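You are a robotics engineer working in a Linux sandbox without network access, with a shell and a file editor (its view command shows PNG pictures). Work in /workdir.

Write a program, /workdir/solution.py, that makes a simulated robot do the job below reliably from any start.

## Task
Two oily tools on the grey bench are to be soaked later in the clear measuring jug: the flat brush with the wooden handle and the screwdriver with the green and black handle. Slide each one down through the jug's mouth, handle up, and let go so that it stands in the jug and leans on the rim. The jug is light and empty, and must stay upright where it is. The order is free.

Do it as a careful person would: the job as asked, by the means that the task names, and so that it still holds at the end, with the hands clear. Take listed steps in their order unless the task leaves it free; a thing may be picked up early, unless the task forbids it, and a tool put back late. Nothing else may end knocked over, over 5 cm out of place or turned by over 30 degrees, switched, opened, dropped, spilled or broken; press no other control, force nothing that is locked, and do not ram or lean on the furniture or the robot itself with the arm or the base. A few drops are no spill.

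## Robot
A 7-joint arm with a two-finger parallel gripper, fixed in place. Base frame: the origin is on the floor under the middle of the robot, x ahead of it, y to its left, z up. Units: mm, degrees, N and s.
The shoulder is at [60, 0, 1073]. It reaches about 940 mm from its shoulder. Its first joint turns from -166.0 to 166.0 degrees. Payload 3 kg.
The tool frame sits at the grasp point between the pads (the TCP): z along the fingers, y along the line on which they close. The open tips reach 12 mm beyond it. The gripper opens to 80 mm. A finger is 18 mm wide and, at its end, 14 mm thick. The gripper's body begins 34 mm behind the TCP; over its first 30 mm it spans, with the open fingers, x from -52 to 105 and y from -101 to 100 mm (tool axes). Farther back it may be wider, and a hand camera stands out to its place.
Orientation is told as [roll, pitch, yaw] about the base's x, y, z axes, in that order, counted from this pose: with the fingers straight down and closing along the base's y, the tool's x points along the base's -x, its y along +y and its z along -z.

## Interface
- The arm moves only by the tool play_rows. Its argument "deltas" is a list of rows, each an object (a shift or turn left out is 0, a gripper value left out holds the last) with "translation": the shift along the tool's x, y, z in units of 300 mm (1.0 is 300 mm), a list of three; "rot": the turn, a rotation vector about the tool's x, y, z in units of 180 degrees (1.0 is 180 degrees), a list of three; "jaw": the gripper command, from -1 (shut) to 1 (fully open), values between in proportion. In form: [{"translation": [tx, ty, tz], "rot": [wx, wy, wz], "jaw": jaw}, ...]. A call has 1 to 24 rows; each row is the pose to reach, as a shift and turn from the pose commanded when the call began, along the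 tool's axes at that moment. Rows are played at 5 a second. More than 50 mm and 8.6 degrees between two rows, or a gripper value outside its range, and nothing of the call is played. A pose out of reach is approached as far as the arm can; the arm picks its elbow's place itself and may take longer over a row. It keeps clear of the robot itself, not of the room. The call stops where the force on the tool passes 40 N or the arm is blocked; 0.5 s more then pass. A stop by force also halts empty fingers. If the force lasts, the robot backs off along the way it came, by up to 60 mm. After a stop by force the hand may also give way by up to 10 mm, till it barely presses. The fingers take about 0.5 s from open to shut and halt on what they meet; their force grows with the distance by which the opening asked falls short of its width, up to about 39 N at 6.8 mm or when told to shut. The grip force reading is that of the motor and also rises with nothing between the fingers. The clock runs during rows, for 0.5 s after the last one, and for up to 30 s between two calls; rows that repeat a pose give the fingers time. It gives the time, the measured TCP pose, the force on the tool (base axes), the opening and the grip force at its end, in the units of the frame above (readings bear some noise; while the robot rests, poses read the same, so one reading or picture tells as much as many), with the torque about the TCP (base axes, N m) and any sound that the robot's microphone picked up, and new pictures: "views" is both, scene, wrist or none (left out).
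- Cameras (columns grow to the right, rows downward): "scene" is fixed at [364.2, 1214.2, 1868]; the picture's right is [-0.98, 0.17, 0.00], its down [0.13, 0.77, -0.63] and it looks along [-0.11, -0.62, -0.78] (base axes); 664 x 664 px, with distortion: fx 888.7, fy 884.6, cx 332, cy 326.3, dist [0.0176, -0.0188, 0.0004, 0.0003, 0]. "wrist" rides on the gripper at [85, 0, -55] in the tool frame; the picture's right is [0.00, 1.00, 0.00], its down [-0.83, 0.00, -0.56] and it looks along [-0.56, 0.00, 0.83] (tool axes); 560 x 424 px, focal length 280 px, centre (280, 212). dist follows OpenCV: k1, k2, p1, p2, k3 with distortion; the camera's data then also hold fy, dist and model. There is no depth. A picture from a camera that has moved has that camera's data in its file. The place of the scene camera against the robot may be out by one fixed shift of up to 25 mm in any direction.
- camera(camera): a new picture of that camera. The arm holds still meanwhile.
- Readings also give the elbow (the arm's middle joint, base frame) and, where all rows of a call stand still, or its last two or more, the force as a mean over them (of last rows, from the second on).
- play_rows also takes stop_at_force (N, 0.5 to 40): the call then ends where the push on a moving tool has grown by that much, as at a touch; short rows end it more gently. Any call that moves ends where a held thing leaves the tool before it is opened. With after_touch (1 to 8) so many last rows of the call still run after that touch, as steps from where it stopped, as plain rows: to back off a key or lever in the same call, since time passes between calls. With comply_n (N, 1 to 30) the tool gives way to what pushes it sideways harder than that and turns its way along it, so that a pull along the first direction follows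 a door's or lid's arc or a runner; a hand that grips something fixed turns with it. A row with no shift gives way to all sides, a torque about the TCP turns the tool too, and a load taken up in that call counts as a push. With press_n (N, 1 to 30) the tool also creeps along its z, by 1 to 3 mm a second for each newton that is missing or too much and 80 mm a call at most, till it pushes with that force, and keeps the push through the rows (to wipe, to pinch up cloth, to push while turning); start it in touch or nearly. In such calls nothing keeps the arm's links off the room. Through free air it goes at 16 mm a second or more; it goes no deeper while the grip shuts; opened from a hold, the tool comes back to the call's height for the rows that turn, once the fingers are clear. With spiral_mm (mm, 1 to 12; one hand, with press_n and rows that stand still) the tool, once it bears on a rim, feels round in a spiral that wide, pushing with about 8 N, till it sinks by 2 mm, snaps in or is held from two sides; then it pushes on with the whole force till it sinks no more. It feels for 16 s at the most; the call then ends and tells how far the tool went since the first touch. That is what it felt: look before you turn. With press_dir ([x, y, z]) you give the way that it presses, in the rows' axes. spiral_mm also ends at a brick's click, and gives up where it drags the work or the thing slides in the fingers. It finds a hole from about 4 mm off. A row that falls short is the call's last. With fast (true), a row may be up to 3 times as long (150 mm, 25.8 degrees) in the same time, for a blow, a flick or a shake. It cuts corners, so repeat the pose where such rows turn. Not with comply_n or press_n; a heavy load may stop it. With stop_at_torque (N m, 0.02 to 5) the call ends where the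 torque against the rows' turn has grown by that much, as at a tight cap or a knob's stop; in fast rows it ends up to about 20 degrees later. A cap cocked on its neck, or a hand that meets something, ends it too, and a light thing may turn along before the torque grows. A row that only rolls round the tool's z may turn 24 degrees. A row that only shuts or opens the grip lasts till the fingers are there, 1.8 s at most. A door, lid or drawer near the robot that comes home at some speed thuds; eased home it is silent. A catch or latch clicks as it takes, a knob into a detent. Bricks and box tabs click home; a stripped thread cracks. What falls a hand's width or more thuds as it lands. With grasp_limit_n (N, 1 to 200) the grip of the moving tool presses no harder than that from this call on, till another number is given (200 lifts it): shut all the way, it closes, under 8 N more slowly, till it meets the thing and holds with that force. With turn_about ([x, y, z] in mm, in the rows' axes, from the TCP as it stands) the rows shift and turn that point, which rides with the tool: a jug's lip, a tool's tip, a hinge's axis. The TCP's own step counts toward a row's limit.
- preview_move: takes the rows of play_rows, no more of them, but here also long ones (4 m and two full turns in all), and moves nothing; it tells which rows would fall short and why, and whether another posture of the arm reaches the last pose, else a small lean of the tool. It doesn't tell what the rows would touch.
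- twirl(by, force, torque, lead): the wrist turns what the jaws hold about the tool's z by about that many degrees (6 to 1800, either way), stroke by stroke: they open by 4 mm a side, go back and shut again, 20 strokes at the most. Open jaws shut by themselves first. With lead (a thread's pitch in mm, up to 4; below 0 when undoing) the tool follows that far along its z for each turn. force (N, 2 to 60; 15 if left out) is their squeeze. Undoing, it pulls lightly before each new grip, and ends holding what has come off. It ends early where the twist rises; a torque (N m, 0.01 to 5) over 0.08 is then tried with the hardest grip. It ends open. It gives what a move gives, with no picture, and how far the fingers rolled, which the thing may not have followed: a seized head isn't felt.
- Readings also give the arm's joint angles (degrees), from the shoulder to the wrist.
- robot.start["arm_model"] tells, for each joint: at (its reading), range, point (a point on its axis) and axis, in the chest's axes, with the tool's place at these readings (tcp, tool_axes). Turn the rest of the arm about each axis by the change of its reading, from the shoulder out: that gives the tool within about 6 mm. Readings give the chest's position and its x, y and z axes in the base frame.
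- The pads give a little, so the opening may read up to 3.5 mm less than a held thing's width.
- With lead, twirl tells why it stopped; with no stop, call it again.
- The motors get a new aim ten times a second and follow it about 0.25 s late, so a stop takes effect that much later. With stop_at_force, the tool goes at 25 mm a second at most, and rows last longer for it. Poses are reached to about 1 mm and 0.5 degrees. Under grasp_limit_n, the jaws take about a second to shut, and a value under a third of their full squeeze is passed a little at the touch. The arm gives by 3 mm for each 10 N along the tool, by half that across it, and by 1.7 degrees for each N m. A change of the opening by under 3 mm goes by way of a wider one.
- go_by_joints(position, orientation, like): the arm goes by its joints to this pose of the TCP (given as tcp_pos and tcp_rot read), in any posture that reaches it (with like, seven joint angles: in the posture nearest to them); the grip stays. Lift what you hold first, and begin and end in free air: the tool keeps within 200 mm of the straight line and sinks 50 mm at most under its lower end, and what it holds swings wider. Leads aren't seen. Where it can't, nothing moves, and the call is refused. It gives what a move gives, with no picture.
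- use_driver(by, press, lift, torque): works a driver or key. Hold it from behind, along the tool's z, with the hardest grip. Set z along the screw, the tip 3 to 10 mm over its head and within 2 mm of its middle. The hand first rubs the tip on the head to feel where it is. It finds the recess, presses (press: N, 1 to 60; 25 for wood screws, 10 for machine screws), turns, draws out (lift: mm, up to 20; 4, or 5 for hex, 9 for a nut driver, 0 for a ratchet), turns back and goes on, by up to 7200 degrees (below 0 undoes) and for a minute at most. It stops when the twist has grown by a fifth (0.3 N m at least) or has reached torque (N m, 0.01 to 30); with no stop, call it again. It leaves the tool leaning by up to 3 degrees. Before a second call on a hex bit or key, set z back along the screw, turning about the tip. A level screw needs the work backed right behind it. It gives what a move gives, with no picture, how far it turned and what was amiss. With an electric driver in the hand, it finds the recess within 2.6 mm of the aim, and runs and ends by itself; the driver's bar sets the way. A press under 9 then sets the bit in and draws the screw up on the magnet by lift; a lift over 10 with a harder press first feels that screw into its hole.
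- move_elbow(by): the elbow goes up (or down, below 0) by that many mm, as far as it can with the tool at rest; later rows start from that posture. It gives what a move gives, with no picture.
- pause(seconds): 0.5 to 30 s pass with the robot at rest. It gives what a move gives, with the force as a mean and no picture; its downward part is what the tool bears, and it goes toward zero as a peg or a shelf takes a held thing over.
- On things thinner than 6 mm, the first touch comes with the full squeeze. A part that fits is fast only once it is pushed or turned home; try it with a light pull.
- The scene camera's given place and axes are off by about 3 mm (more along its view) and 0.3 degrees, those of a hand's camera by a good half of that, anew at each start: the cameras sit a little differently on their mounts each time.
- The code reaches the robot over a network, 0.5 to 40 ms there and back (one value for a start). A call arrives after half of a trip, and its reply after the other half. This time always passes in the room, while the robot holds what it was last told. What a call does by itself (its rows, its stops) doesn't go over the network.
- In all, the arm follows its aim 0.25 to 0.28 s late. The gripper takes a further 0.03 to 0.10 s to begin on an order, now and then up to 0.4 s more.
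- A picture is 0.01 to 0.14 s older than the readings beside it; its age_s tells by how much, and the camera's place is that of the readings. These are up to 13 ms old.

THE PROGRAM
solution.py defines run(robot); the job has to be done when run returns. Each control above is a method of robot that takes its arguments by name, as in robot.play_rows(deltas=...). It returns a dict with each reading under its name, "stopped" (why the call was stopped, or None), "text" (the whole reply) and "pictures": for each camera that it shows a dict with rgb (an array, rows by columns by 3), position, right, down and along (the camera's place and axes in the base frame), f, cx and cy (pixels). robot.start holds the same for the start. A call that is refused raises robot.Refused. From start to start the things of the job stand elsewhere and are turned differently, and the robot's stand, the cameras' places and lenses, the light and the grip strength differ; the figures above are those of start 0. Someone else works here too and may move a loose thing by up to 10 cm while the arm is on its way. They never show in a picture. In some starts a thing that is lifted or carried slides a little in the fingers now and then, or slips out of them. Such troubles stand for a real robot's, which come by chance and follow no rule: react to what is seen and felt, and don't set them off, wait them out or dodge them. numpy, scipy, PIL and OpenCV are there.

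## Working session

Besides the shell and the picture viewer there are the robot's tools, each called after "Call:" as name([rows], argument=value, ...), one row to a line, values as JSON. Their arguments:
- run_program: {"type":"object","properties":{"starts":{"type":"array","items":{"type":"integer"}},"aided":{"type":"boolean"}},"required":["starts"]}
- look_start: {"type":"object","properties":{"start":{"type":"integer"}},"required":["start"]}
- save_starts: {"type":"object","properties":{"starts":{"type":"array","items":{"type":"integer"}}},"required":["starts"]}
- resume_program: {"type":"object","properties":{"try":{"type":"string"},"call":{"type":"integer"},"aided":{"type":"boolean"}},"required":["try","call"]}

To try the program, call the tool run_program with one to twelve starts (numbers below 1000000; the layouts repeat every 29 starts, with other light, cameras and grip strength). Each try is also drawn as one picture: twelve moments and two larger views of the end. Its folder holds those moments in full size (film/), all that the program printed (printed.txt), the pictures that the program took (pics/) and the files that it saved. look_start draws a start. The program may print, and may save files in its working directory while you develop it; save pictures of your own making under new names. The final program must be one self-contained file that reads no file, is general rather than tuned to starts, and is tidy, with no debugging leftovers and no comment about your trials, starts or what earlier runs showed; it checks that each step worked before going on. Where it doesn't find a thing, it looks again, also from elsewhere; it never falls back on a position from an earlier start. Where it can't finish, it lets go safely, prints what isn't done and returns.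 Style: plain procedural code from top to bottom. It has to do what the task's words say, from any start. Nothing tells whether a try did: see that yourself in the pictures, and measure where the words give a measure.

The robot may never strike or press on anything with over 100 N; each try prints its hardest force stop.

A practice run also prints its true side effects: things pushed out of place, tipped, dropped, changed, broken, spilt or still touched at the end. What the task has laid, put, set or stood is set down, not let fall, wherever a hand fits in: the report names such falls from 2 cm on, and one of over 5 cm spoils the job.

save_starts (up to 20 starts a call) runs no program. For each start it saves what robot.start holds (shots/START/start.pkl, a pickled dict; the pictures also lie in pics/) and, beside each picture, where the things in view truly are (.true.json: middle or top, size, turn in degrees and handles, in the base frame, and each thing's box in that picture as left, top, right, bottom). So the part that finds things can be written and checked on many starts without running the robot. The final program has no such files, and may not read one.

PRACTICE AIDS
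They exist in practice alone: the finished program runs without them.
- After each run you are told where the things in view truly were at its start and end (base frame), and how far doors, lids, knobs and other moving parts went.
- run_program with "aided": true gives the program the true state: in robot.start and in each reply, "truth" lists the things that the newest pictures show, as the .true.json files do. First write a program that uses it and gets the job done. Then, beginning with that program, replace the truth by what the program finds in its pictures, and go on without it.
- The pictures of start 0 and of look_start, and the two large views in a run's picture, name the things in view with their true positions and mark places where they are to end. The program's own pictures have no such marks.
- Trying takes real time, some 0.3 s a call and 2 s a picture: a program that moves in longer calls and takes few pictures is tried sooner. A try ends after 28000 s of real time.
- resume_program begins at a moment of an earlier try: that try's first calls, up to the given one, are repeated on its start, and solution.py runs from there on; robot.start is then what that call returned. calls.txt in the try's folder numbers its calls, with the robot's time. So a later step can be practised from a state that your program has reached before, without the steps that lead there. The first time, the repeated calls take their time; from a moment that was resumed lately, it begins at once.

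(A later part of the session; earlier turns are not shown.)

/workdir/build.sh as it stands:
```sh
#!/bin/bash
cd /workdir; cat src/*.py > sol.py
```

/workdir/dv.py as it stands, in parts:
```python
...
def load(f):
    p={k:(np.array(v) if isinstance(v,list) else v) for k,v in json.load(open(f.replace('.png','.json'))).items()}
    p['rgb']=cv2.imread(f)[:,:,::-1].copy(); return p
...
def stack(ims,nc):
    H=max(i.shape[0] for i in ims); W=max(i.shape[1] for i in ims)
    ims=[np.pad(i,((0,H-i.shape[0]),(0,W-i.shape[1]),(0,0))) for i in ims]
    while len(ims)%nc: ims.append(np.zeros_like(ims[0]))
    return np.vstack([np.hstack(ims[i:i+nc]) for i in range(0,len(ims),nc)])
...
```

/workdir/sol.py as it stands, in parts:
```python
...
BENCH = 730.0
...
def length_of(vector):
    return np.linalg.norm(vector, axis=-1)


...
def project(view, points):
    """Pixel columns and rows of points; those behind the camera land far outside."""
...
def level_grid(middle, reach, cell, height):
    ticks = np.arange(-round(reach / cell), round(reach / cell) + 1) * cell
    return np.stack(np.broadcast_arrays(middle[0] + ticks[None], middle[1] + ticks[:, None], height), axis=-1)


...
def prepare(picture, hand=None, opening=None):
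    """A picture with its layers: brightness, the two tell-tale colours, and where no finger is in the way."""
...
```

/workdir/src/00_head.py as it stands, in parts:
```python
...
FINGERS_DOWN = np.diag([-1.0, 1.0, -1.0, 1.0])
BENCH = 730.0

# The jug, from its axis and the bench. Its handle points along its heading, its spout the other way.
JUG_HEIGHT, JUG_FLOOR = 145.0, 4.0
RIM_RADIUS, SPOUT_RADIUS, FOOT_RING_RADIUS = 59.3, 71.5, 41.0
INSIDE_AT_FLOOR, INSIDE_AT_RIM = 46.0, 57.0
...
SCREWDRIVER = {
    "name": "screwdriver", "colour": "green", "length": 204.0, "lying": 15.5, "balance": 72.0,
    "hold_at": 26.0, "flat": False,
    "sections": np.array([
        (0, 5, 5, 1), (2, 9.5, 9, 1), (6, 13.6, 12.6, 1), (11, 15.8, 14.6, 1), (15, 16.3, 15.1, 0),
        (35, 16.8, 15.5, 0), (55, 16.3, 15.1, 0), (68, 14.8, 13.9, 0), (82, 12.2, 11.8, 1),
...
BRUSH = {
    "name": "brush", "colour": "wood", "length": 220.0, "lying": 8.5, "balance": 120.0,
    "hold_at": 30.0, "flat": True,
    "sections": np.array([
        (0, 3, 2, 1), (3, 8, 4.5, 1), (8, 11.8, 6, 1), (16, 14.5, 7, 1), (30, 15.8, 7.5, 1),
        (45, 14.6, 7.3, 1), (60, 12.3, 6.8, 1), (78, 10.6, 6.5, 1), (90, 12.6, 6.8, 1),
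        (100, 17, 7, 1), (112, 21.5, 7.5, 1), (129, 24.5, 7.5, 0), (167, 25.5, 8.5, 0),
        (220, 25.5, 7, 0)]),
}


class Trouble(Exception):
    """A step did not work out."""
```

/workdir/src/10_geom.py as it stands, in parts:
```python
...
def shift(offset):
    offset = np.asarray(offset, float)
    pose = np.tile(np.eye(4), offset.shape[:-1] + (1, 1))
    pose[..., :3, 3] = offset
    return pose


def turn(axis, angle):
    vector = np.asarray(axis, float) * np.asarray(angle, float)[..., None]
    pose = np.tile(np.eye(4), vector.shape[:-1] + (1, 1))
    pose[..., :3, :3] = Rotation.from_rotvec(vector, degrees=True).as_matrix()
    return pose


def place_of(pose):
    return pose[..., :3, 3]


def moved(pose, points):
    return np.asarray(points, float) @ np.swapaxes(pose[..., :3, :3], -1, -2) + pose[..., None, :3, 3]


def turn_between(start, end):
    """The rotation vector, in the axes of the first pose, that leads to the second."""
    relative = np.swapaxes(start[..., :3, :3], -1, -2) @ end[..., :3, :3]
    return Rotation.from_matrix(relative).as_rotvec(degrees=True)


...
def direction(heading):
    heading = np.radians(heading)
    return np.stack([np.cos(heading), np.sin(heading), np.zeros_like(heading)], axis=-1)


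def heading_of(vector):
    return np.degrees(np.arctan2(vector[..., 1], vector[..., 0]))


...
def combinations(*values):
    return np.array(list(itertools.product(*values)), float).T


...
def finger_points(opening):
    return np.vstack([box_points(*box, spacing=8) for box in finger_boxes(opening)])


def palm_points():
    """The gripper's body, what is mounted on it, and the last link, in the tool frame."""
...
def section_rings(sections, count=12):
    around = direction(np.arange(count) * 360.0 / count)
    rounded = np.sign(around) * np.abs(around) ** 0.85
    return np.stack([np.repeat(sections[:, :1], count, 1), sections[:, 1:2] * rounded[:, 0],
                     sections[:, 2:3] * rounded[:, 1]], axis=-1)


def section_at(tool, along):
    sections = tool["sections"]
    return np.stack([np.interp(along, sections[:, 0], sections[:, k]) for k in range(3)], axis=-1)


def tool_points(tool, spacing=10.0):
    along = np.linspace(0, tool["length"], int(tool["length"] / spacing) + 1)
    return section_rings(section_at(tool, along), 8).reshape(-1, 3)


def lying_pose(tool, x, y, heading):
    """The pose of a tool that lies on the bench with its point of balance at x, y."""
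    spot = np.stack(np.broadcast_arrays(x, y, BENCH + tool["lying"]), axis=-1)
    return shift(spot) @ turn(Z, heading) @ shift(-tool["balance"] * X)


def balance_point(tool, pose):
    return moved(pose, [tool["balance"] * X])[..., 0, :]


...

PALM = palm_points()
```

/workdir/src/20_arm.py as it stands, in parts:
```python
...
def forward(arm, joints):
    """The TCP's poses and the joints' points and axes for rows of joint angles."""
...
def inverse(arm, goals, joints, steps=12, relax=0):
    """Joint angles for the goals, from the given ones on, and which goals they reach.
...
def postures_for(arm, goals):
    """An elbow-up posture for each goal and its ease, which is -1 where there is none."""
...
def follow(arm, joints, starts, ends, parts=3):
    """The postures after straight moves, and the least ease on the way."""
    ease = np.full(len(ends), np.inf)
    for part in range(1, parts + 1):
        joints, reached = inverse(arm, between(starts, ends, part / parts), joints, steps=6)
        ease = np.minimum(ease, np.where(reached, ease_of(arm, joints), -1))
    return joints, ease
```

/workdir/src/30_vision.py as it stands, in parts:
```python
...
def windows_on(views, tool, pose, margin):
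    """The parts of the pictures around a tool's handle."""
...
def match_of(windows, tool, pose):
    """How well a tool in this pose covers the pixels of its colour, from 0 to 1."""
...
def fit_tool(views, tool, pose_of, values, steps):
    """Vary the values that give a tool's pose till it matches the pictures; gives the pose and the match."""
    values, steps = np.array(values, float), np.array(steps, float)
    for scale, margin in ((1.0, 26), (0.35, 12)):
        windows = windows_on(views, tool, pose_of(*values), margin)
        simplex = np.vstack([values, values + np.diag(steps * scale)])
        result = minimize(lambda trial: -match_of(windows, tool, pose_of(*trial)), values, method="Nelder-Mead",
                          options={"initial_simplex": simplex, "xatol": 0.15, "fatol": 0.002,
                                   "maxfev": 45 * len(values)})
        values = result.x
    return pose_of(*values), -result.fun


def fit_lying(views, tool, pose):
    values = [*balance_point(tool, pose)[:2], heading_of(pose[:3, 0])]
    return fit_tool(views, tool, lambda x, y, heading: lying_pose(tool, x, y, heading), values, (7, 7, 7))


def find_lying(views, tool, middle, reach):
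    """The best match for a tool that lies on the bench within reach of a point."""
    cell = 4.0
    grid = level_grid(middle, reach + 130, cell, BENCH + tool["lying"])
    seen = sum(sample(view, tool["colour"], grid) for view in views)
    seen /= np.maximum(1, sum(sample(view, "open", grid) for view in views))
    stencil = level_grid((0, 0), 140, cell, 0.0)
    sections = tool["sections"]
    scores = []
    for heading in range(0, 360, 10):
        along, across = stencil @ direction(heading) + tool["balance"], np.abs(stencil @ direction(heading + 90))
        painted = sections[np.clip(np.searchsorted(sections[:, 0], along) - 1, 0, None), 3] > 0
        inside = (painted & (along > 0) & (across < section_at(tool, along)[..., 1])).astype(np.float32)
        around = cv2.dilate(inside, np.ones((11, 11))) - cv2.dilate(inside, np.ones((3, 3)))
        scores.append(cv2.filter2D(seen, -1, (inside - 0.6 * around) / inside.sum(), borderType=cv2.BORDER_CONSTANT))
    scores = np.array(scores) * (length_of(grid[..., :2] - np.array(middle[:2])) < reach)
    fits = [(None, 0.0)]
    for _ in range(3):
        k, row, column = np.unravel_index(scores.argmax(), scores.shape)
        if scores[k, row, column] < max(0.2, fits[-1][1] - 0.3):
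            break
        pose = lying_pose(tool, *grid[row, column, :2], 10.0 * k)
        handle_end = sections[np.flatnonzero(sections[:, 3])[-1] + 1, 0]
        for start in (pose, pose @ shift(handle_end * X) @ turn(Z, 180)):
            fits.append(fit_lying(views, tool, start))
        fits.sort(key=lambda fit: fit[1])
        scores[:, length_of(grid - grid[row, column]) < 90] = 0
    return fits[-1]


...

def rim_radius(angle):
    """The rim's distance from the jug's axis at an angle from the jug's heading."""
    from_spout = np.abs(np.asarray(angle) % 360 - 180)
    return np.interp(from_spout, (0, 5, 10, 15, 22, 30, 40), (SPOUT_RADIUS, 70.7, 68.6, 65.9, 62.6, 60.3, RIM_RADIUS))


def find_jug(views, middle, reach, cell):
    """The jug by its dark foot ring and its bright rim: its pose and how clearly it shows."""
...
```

View /workdir/v/all1.png

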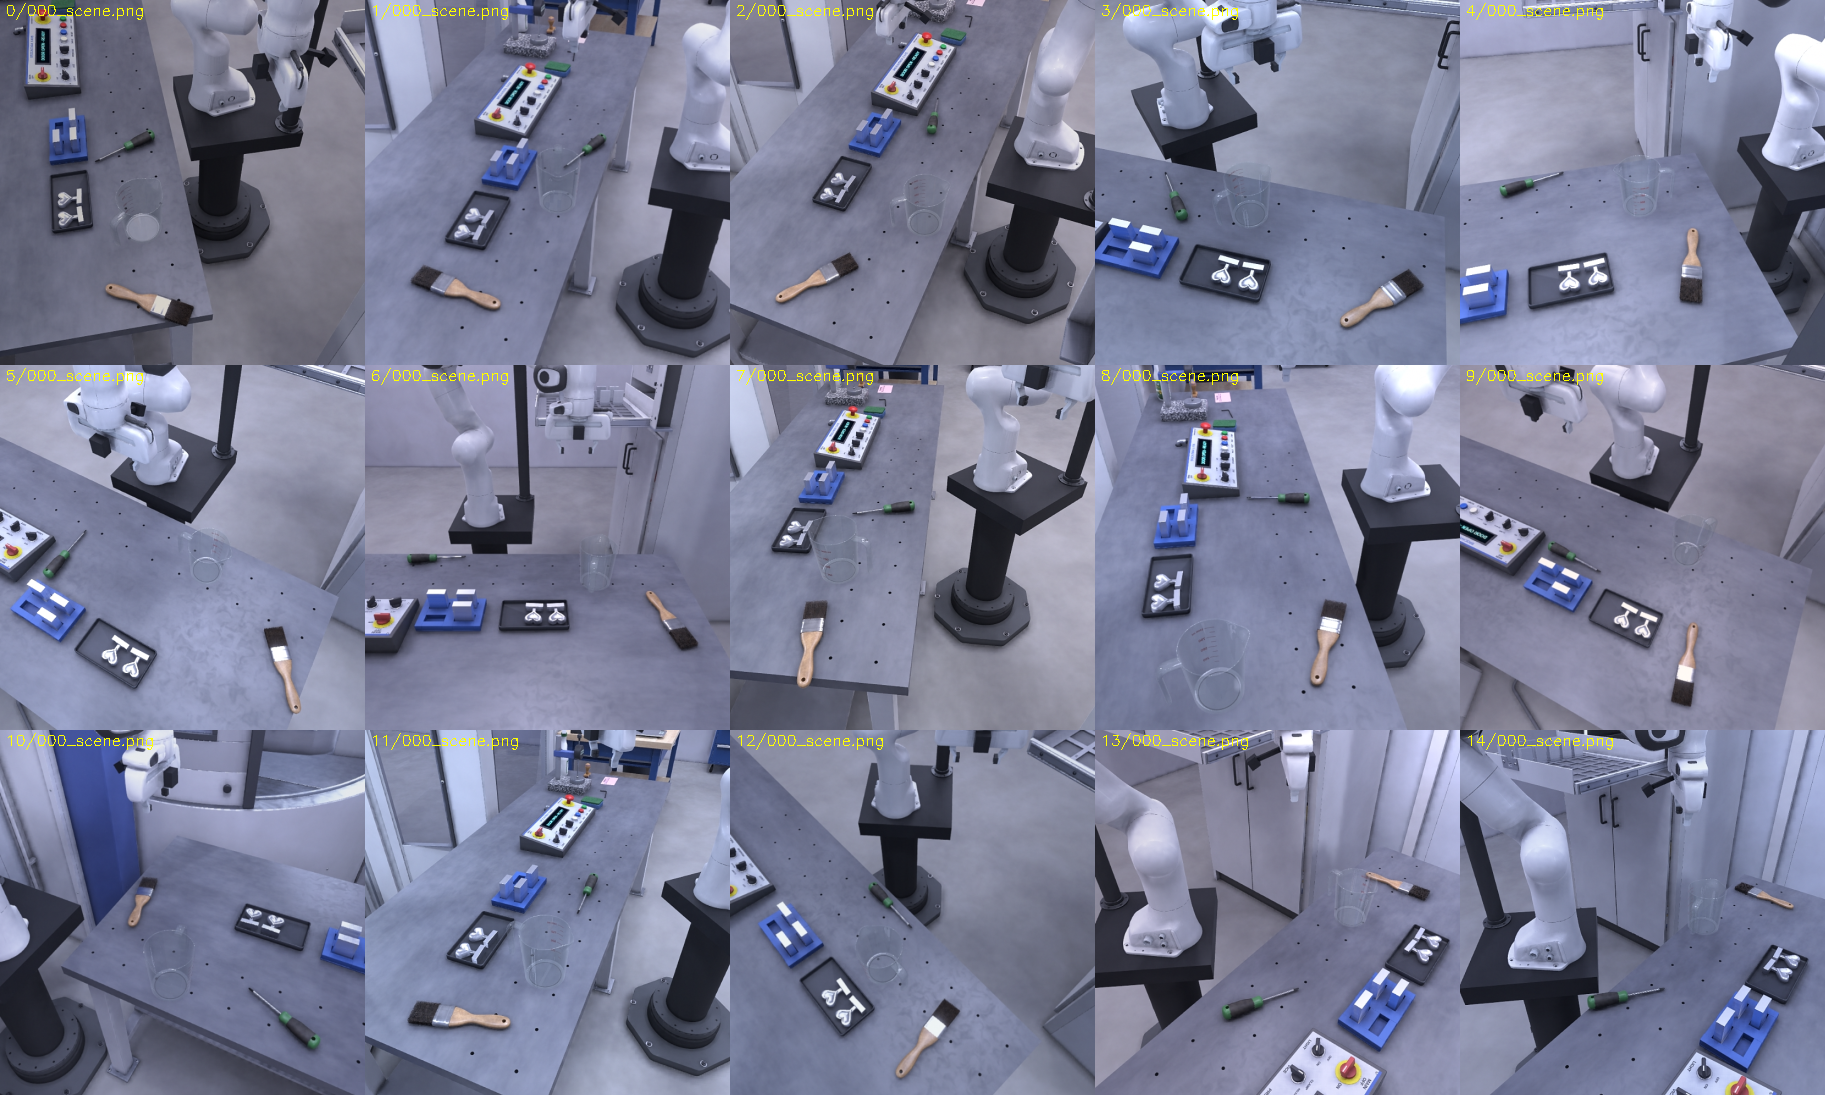

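View /workdir/v/all2.png

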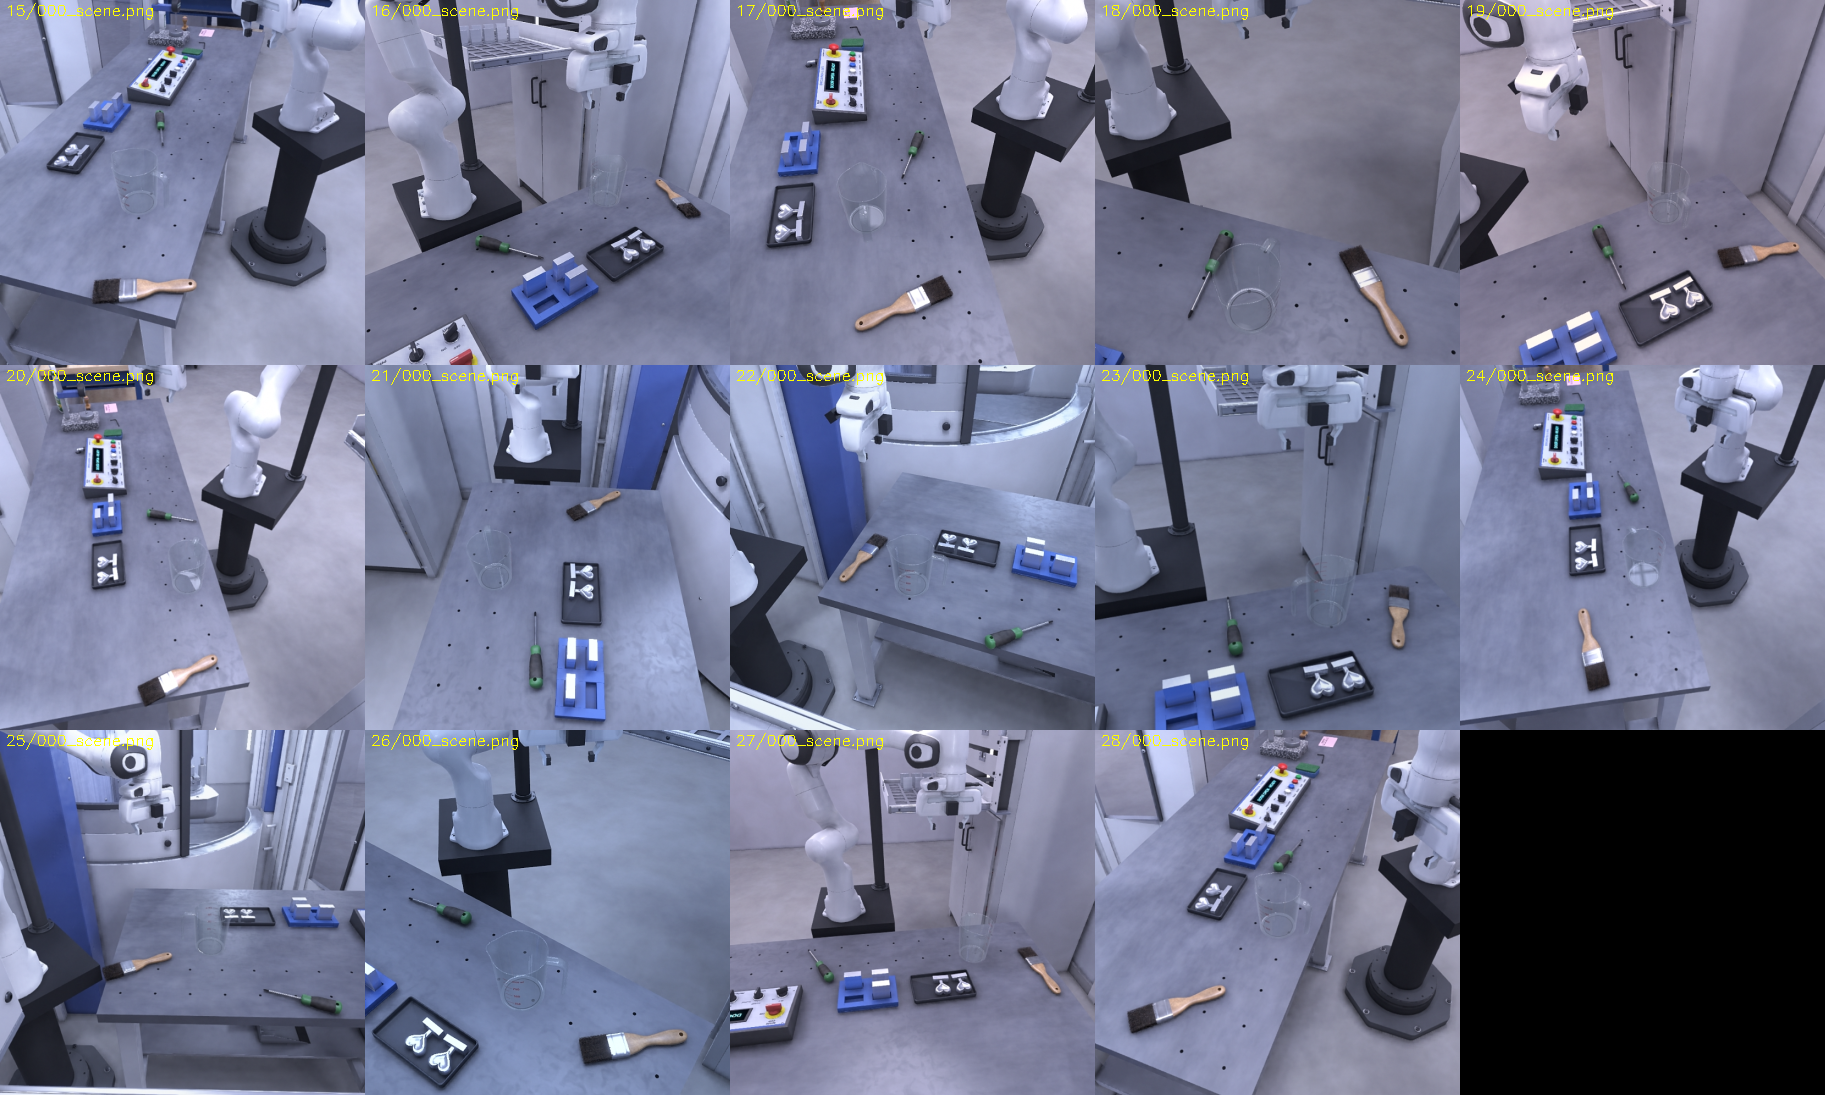

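```bash
cd /workdir && cat > src/35_map.py <<'EOF'


# ---------------------------------------------------------------- the lie of the bench

def surface_points(views):
    """Points in space at which the first picture's fine detail shows in the other pictures too."""
    first = views[0]
    rows, columns = np.indices(first["grey"].shape)
    rays = (first["along"] + ((columns + 0.5 - first["cx"]) / first["f"])[..., None] * first["right"]
            + ((rows + 0.5 - first["cy"]) / first["f"])[..., None] * first["down"])
    corners = rays[[130, 130, 290, 290], [170, 390, 390, 170]]
    details = [np.dstack([cv2.GaussianBlur(view["grey"], (0, 0), 0.8) - cv2.GaussianBlur(view["grey"], (0, 0), 2.5),
                          view["open"]]) for view in views]
    own = details[0][..., 0]
    heights = BENCH + np.arange(-24.0, 180, 3)
    misfits = []
    for height in heights:
        square = first["position"] + corners * (height - first["position"][2]) / corners[:, 2:]
        apart, strength, count = 0, 0, 0
        for view, detail in zip(views[1:], details[1:]):
            warp = cv2.getPerspectiveTransform(*(project(v, square).astype(np.float32) for v in (view, first)))
            other, valid = cv2.split(cv2.warpPerspective(detail, warp, own.shape[::-1]))
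            apart, strength = apart + valid * (own - other) ** 2, strength + valid * (own ** 2 + other ** 2)
            count = count + valid
        misfit = (cv2.blur(apart, (7, 7)) + 2e-5) / (cv2.blur(strength, (7, 7)) + 2e-5)
        misfits.append(np.where(count > 1.9, misfit, 1))
    misfits = np.array(misfits)
    best, least = misfits.argmin(0), misfits.min(0)
    rival = np.where(np.abs(np.arange(len(heights))[:, None, None] - best) > 5, misfits, 1).min(0)
    sure = ((least < 0.3) & (rival > 1.6 * least + 0.15) & (best > 1) & (best < len(heights) - 2)
            & (first["open"] > 0) & (rays[..., 2] < -0.45 * length_of(rays)))
    return first["position"] + rays[sure] * (heights[best[sure]] - first["position"][2])[:, None] / rays[sure][:, 2:]
EOF
./build.sh; cat > t_map.py <<'EOF'
import sys,pickle,time,glob
from sol import *
from dv import stack
ims=[]
for f in sorted(glob.glob('runs/009*/log.pkl')):
    log=pickle.load(open(f,'rb')); T=log['truth']
    n='cross screwdriver'
    vs=[prepare(*v[:3]) for v in log[n]]; t0=time.time()
    P=np.vstack([surface_points(vs[k:]+vs[:k]) for k in (0,2)]); print(f,len(P),time.time()-t0,np.median(P[np.abs(P[:,2]-730)<10,2]))
    c=T[n]['centre']; g=level_grid(c,300,1.25,BENCH)
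    top=cv2.remap(vs[0]['rgb'][:,:,::-1].copy(),*np.moveaxis(project(vs[0],g).astype(np.float32),2,0),cv2.INTER_LINEAR)
    H=np.full(top.shape[:2],-99.);ij=np.round((P[:,:2]-g[0,0,:2])/1.25).astype(int); ok=((ij>=0)&(ij<len(H))).all(1)
    np.maximum.at(H,(ij[ok,1],ij[ok,0]),P[ok,2]-BENCH); H=cv2.dilate(H,np.ones((2,2)))
    col=cv2.applyColorMap(np.clip((H+20)*255/200,0,255).astype(np.uint8),cv2.COLORMAP_TURBO); col[H<-90]=255
    ims+= [top[::-1],col[::-1]]
cv2.imwrite('v/a.png',stack(ims,4))
EOF
python3 t_map.py
```

```text
runs/009_start18/log.pkl 54721 1.61647629737854 730.0
runs/009_start21/log.pkl 66467 1.557898759841919 727.0
runs/009_start3/log.pkl 78401 1.3117704391479492 730.0
runs/009_start9/log.pkl 100610 1.421004295349121 730.0
```

View /workdir/v/a.png

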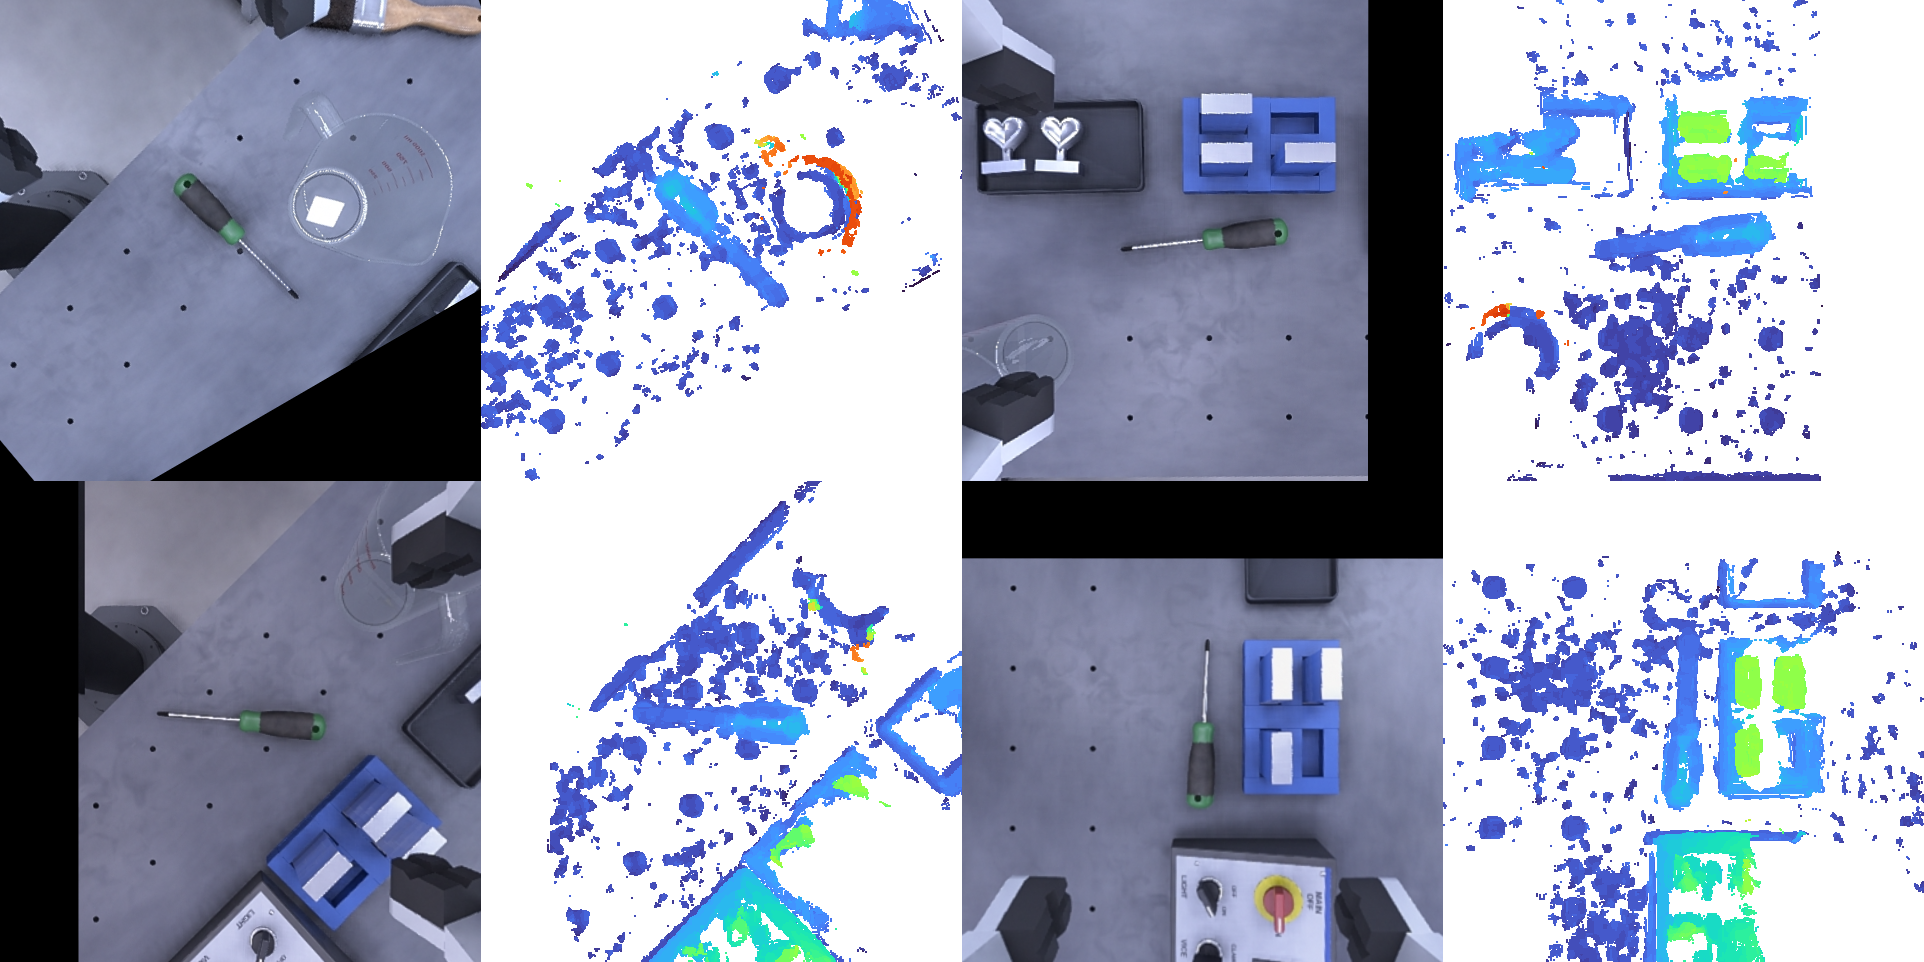

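```bash
cd /workdir && python3 - <<'EOF'
import re
s=open('src/10_geom.py').read()
s=s.replace('''def tool_points(tool, spacing=10.0):
    along = np.linspace(0, tool["length"], int(tool["length"] / spacing) + 1)
    return section_rings(section_at(tool, along), 8).reshape(-1, 3)
''','''def tool_points(tool, spacing=10.0, count=8):
    along = np.linspace(0, tool["length"], int(tool["length"] / spacing) + 1)
    return section_rings(section_at(tool, along), count).reshape(-1, 3)


def distance_to_tool(tool, pose, points):
    x, y, z = np.moveaxis(moved(np.linalg.inv(pose), points), -1, 0)
    _, half_width, half_thickness = np.moveaxis(section_at(tool, x), -1, 0)
    beside = np.hypot(np.maximum(np.abs(y) - half_width + half_thickness, 0), z) - half_thickness
    beyond = np.maximum(-x, x - tool["length"])
    return np.where(beyond > 0, np.hypot(beyond, np.maximum(beside, 0)), beside)
''')
s=s.replace('''PALM = palm_points()
''','''def gap_between(tool, first, second):
    """How far apart the ends of a tool are in two poses."""
    ends = [0 * X, tool["length"] * X]
    return length_of(moved(first, ends) - moved(second, ends)).max(-1)


def rim_radius(angle):
    """The rim's distance from the jug's axis at an angle from the jug's heading."""
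    from_spout = np.abs(np.asarray(angle) % 360 - 180)
    return np.interp(from_spout, (0, 5, 10, 15, 22, 30, 40), (SPOUT_RADIUS, 70.7, 68.6, 65.9, 62.6, 60.3, RIM_RADIUS))


def jug_outline():
    """The jug's rim and the top of its handle."""
    around = np.arange(0, 360, 3.0)
    rim = rim_radius(around)[:, None] * direction(around) + JUG_HEIGHT * Z
    return np.vstack([rim, combinations(np.arange(62, 103, 5), (-11, -4, 4, 11), [JUG_HEIGHT - 6]).T])


def room_in_jug(jug, points):
    """How far points are from the jug's wall on their way in; below 0 they would be in it or outside."""
    offset = points - place_of(jug)
    inside = np.interp(offset[..., 2], (JUG_FLOOR, JUG_HEIGHT), (INSIDE_AT_FLOOR, INSIDE_AT_RIM))
    gap, above = inside - length_of(offset[..., :2]), offset[..., 2] - JUG_HEIGHT
    return np.where(above > 0, np.hypot(np.maximum(gap, 0), above), gap)


PALM, JUG_OUTLINE = palm_points(), jug_outline()
''')
open('src/10_geom.py','w').write(s)
s=open('src/30_vision.py').read()
s=s.replace('''def rim_radius(angle):
    """The rim's distance from the jug's axis at an angle from the jug's heading."""
    from_spout = np.abs(np.asarray(angle) % 360 - 180)
    return np.interp(from_spout, (0, 5, 10, 15, 22, 30, 40), (SPOUT_RADIUS, 70.7, 68.6, 65.9, 62.6, 60.3, RIM_RADIUS))


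''','')
s=s.replace('''def find_lying(views, tool, middle, reach):''','''def fit_held(view, tool, hand, held):
    """The pose of a tool between the pads, in the hand's frame, starting from the last one known."""
    def pose_of(slid, sunk, swung, aside=0.0, askew=0.0):
        return shift([slid, aside, sunk]) @ turn(Y, swung) @ turn(Z, askew) @ held

    trials = combinations((-16, -8, 0, 8, 16), (-6, 0, 6), range(-60, 61, 6)).T
    windows = [(view, np.zeros(2), view[tool["colour"]], np.maximum(view["open"], view[tool["colour"]] > 0.5), 1)]
    start = (0, 0, 0)
    if match_of(windows_on([view], tool, hand @ held, 26), tool, hand @ held) < 0.6:
        start = max(trials, key=lambda trial: match_of(windows, tool, hand @ pose_of(*trial)))
    values, match = fit_tool([view], tool, lambda *trial: hand @ pose_of(*trial), (*start, 0, 0), (4, 4, 4, 2, 2))
    return pose_of(*values[:3]), match


def fit_standing(views, tool, pose):
    def pose_of(x, y, z, nod, sway, spin=0.0):
        return shift([x, y, z]) @ pose @ turn(Y, nod) @ turn(Z, sway) @ turn(X, spin)

    steps = (6, 6, 4, 5, 5, 15)[:5 + tool["flat"]]
    values, match = fit_tool(views, tool, pose_of, np.zeros(len(steps)), steps)
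    return pose_of(*values), match


def find_standing(views, tool, jug):
    """The best match for a tool that leans in the jug."""
    heading, tip_at = combinations(range(0, 360, 10), (-38, -19, 0))
    poses = leaning_pose(tool, jug, heading, tip_at, 0 * tip_at, 0 * tip_at, 0.0)
    matches = [match_of(windows_on(views[:2], tool, pose, 12), tool, pose) for pose in poses]
    return fit_standing(views, tool, poses[np.argmax(matches)])


def find_lying(views, tool, middle, reach):''')
s=s.replace('''gives the pose and the match."""''','''gives them and the match."""''')
s=s.replace('''    return pose_of(*values), -result.fun
''','''    return values, -result.fun
''')
s=s.replace('''    values = [*balance_point(tool, pose)[:2], heading_of(pose[:3, 0])]
    return fit_tool(views, tool, lambda x, y, heading: lying_pose(tool, x, y, heading), values, (7, 7, 7))
''','''    start = [*balance_point(tool, pose)[:2], heading_of(pose[:3, 0])]
    values, match = fit_tool(views, tool, lambda *trial: lying_pose(tool, *trial), start, (7, 7, 7))
    return lying_pose(tool, *values), match
''')
open('src/30_vision.py','w').write(s)
s=open('src/10_geom.py').read()
s=s.replace('''def balance_point(tool, pose):''','''def leaning_pose(tool, jug, heading, tip_at, tip_aside, spin, gap):
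    """The pose of a tool that stands in the jug and leans towards a heading, a gap short of the rim."""
    outwards, depth = direction(heading), JUG_HEIGHT - JUG_FLOOR
    lean = np.zeros_like(heading)
    for _ in range(3):
        _, half_width, half_thickness = section_at(tool, tool["length"] - depth / np.cos(lean)).T
        girth = half_thickness + (half_width - half_thickness) * np.abs(np.sin(np.radians(spin)))
        at_rim = np.sqrt((INSIDE_AT_RIM - gap) ** 2 - tip_aside ** 2) - girth / np.cos(lean)
        lean = np.arctan2(at_rim - tip_at, depth)
    tip = place_of(jug) + tip_at[:, None] * outwards + tip_aside[:, None] * direction(heading + 90)
    pose = shift(tip) @ turn(Z, heading + 180) @ turn(Y, 90 - np.degrees(lean)) @ turn(X, spin)
    lowest = moved(pose, section_rings(tool["sections"][-1:] * [0, 1, 1, 0])[0])[..., 2].min(1)
    return shift((BENCH + JUG_FLOOR - lowest)[:, None] * Z) @ pose @ shift(-tool["length"] * X)


def balance_point(tool, pose):''')
open('src/10_geom.py','w').write(s)
EOF
cat >> src/35_map.py <<'EOF'


def highest_per_cell(points, cell=5.0):
    points = points[np.argsort(-points[:, 2])]
    return points[np.unique(np.round(points[:, :2] / cell) @ [1, 4096], return_index=True)[1]]


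def add_to_map(job, views, middle):
    """Note what stands on the bench, and where the bench is, as far as two pictures agree on it."""
    clouds = [surface_points(views[k:] + views[:k]) for k in range(len(views))]
    agreed = []
    for k, cloud in enumerate(clouds):
        others = cKDTree(np.vstack(clouds[:k] + clouds[k + 1:]))
        agreed.append(cloud[others.query(cloud, k=[12], distance_upper_bound=5)[0][:, 0] < 5])
    points = highest_per_cell(np.vstack(agreed))
    points = points[(length_of(points[:, :2] - middle[:2]) < 420) & (length_of(points[:, :2]) > STAND_RADIUS)]
    older = job["clutter"][length_of(job["clutter"][:, :2] - middle[:2]) > 150]
    job["clutter"] = np.vstack([older, points[points[:, 2] > BENCH + 13]])
    job["bench"] = np.vstack([job["bench"], points[np.abs(points[:, 2] - BENCH) < 7]])


def unmap_known_things(job):
    """Take the tools and the jug out of the map, since they are known by their poses."""
    points = job["clutter"]
    keep = np.ones(len(points), bool)
    for tool in TOOLS:
        if tool["name"] in job["lying"]:
            level = points * [1, 1, 0] + (BENCH + tool["lying"]) * Z
            keep &= (distance_to_tool(tool, job["lying"][tool["name"]], level) > 13) | (points[:, 2] > BENCH + 50)
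        if tool["name"] in job["standing"]:
            keep &= distance_to_tool(tool, job["standing"][tool["name"]], points) > 20
    if job["jug"] is not None:
        keep &= length_of(points[:, :2] - place_of(job["jug"])[:2]) > RIM_RADIUS + 12
        keep &= cKDTree(moved(job["jug"], JUG_OUTLINE)[:, :2]).query(points[:, :2])[0] > 12
    job["clutter"] = points[keep]


def obstacles(job, but=None):
    """Everything known to stand around, but for one tool, as a search tree of points down to the bench."""
    tops = [job["clutter"], job["arm"]["points"][0] + 110 * direction(np.arange(0, 360, 6.0))]
    if job["jug"] is not None:
        tops.append(moved(job["jug"], JUG_OUTLINE))
    for tool in TOOLS:
        for poses in (job["lying"], job["standing"]):
            if tool is not but and tool["name"] in poses:
                tops.append(moved(poses[tool["name"]], tool_points(tool, 4, 24)))
    columns = (highest_per_cell(np.vstack(tops))[:, None] - np.arange(0, 350, 6.0)[:, None] * Z).reshape(-1, 3)
    return cKDTree(columns[columns[:, 2] > BENCH])


def room_for(tree, poses, points, most=30.0):
    """For each pose, the least distance from the points that ride on it to an obstacle."""
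    return np.minimum(tree.query(moved(poses, points), distance_upper_bound=most)[0].min(-1), most)


def hand_room(tree, hands, opening, most=30.0):
    """For each pose of the hand, the room to spare around its fingers and its body."""
    above_bench = moved(hands, PALM)[..., 2].min(-1) - BENCH
    palm = np.minimum(room_for(tree, hands, PALM, most + 7), above_bench) - 7
    return np.minimum(palm, room_for(tree, hands, finger_points(opening), most + 3) - 3)


def arm_room(tree, arm, joints, most=30.0):
    """For each posture, the room to spare around the forearm and the wrist."""
    _, points, axes = forward(arm, joints)
    elbow, wrist, bulge = points[:, 3], points[:, 5], 45 * axes[:, 5]
    middles = [wrist + share * (elbow - wrist) for share in np.linspace(0.2, 1, 9)]
    middles += [wrist + share * (elbow - wrist) + side * bulge for share in (0, 0.15, 0.3) for side in (-1, 1)]
    middles = np.stack(middles + [points[:, 6]], axis=1)
    distance = np.minimum(tree.query(middles, distance_upper_bound=most + 75)[0], middles[..., 2] - BENCH)
    return np.minimum(distance.min(1) - 75, most)


def inside_bench(job, points):
    """How far points lie inside the part of the bench that has been seen."""
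    ways = direction(np.arange(0, 360, 10.0))
    return (np.percentile(job["bench"] @ ways.T, 99.5, axis=0) - points @ ways.T).min(-1)
EOF
cat > src/40_move.py <<'EOF'


# ---------------------------------------------------------------- moving

def note(job, reply):
    """Keep the readings of a reply, and notice if the held tool has gone."""
    roll, pitch, yaw = reply["tcp_rot"]
    job["hand"] = shift(reply["tcp_pos"]) @ turn(Z, yaw) @ turn(Y, pitch) @ turn(X, roll) @ FINGERS_DOWN
    job["joints"], job["opening"] = np.array(reply["joint angles"]), reply["width"]
    tool = job["holding"]
    if tool and (job["opening"] < 3 or "left" in (reply["stopped"] or "")):
        job["holding"], job["last seen"][tool["name"]] = None, balance_point(tool, job["hand"] @ job["held"])
        raise Trouble(f"the {tool['name']} slipped out of the fingers")
    return reply


def set_jaws(job, opening):
    note(job, job["robot"].play_rows(deltas=[{"jaw": float(np.clip(opening / 40 - 1, -1, 1))}] * 3))


def rows_to(job, goal, stride):
    offset, twist = place_of(np.linalg.inv(job["hand"]) @ goal), turn_between(job["hand"], goal)
    count = int(np.clip(np.ceil(max(length_of(offset) / stride, length_of(twist) / 5)), 1, 22))
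    return [{"translation": (offset * share / 300).tolist(), "rot": (twist * share / 180).tolist()}
            for share in np.minimum(np.arange(1, count + 3) / count, 1)]


def in_reach(job, goal):
    return "would fall short" not in job["robot"].preview_move(deltas=rows_to(job, goal, 25))


def slide(job, goal, stride=25.0, touch=None):
    """Move in a straight line, with touch until the push has grown by that much; tells whether it arrived."""
    guard = {"stop_at_force": touch} if touch else {}
    reply = note(job, job["robot"].play_rows(deltas=rows_to(job, goal, stride), **guard))
    return not reply["stopped"] and length_of(place_of(goal) - place_of(job["hand"])) < 4


def slide_to(job, goal, stride=25.0, touch=None):
    if not slide(job, goal, stride, touch):
        raise Trouble("the hand did not get to where it should")


def rise(job, height, stride=25.0):
    slide(job, shift(height * Z) @ job["hand"], stride)


def hop(job, joints, splits=2):
    goal = forward(job["arm"], joints)[0][0]
    angles = Rotation.from_matrix((goal @ FINGERS_DOWN)[:3, :3]).as_euler("xyz", degrees=True)
    try:
        reply = job["robot"].go_by_joints(position=place_of(goal).tolist(), orientation=angles.tolist(),
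                                          like=joints.tolist())
    except job["robot"].Refused:
        if not splits:
            raise Trouble("the arm found no way to its goal") from None
        hop(job, (job["joints"] + joints) / 2, splits - 1)
        hop(job, joints, splits - 1)
        return
    if note(job, reply)["stopped"]:
        raise Trouble("the arm was stopped on its way")


def room_on_way(job, tree, postures):
    """The least room of the arm, the hand and its load, also above a safe height over the bench."""
    hands = forward(job["arm"], postures)[0]
    points = np.vstack([PALM, finger_points(job["opening"])])
    if job["holding"]:
        points = np.vstack([points, moved(job["held"], tool_points(job["holding"]))])
    return min(moved(hands, points)[..., 2].min() - BENCH - 50, room_for(tree, hands, points, 60).min(),
               arm_room(tree, job["arm"], postures, 60).min() + 20)


def travel(job, joints):
    """Go to a posture by way of the joints, first up and last down as far as the things on the way ask for."""
    arm, tree = job["arm"], obstacles(job)
    goal = forward(arm, joints)[0][0]
    heights = np.arange(0, 300, 40.0)
    starts, ends = (inverse(arm, shift(heights[:, None] * Z) @ pose, posture)[0]
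                    for pose, posture in ((job["hand"], job["joints"]), (goal, joints)))
    for up, down in sorted(itertools.product(range(len(heights)), repeat=2), key=lambda pair: sum(pair) + max(pair)):
        span = np.abs(ends[down] - starts[up]).max()
        if room_on_way(job, tree, np.linspace(starts[up], ends[down], int(span / 5) + 3)) > 40:
            break
    else:
        raise Trouble("there is no clear way for the arm")
    if up:
        slide(job, forward(arm, starts[up])[0][0])
    for posture in np.linspace(starts[up], ends[down], int(span / 100) + 2)[1:]:
        hop(job, posture)
    if down:
        slide_to(job, goal)


# ---------------------------------------------------------------- looking

def wrist_view(job):
    return prepare(job["robot"].camera(camera="wrist")["pictures"]["wrist"], job["hand"], job["opening"])


def survey(job, spot):
    """Pictures of a spot on the bench from four places above it; they also go into the map."""
    arm, target = job["arm"], np.append(spot[:2], BENCH)
    outwards = direction(heading_of(target - arm["points"][0]))
    sideways = np.cross(Z, outwards)
    lean, spin = combinations((-12, 0, 12, 24, 36, 48), range(0, 360, 30))
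    eyes = shift(target) @ turn(-sideways, lean) @ turn(Z, spin) @ shift(410 * Z) @ turn(X, 170)
    hands = eyes @ np.linalg.inv(job["eye"])
    joints, ease = postures_for(arm, hands)
    steps = [55 * sideways - 35 * outwards, -85 * outwards, -55 * sideways - 35 * outwards]
    for step in steps:
        ease = np.minimum(ease, follow(arm, joints, hands, shift(step) @ hands, 1)[1])
    cost = 2 * np.abs(lean) + 0.3 * length_of(joints - job["joints"]) - 2 * np.minimum(ease, 25)
    cost += 40 * job["surveys"] % 3 * 0
    cost[(ease < 4) | (hand_room(obstacles(job), hands, 80, 60) < 50)] = np.inf
    if np.isinf(cost.min()):
        raise Trouble("the hand camera cannot be brought over that spot")
    set_jaws(job, 80)
    travel(job, joints[cost.argmin()])
    first, views = job["hand"], []
    for step in [0 * Z] + steps:
        slide(job, shift(step) @ first)
        views.append(wrist_view(job))
    add_to_map(job, views, target)
    unmap_known_things(job)
    return views
EOF
sed -i '/job\["surveys"\] % 3/d' src/40_move.py
python3 - <<'EOF'
s=open('/workdir/src/00_head.py').read()
s=s.replace("BENCH = 730.0\n","BENCH = 730.0\nSTAND_RADIUS = 270.0\n")
s=s.replace('''        (220, 25.5, 7, 0)]),
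}
''','''        (220, 25.5, 7, 0)]),
}
TOOLS = (SCREWDRIVER, BRUSH)
''')
open('/workdir/src/00_head.py','w').write(s)
EOF
./build.sh; python3 -c "import sol"; cat runs/005_start0/calls.txt | head -30
```

```text
1 4.9 s go_by_joints
2 6.2 s play_rows
3 7.9 s play_rows
4 7.9 s camera
5 9.0 s play_rows
6 9.0 s camera
7 11.3 s play_rows
8 12.8 s play_rows
9 14.7 s play_rows
10 17.1 s play_rows
11 17.1 s camera
12 20.1 s go_by_joints
13 20.1 s camera
14 20.1 s camera
15 23.5 s play_rows
16 24.8 s play_rows
17 24.8 s camera
18 26.3 s play_rows
19 26.3 s camera
20 28.9 s play_rows
21 30.2 s play_rows
22 32.7 s pause
23 32.7 s camera
24 36.5 s go_by_joints
25 37.8 s play_rows
26 40.6 s play_rows
27 40.6 s camera
28 41.3 s play_rows
29 43.0 s play_rows
30 45.0 s play_rows
```

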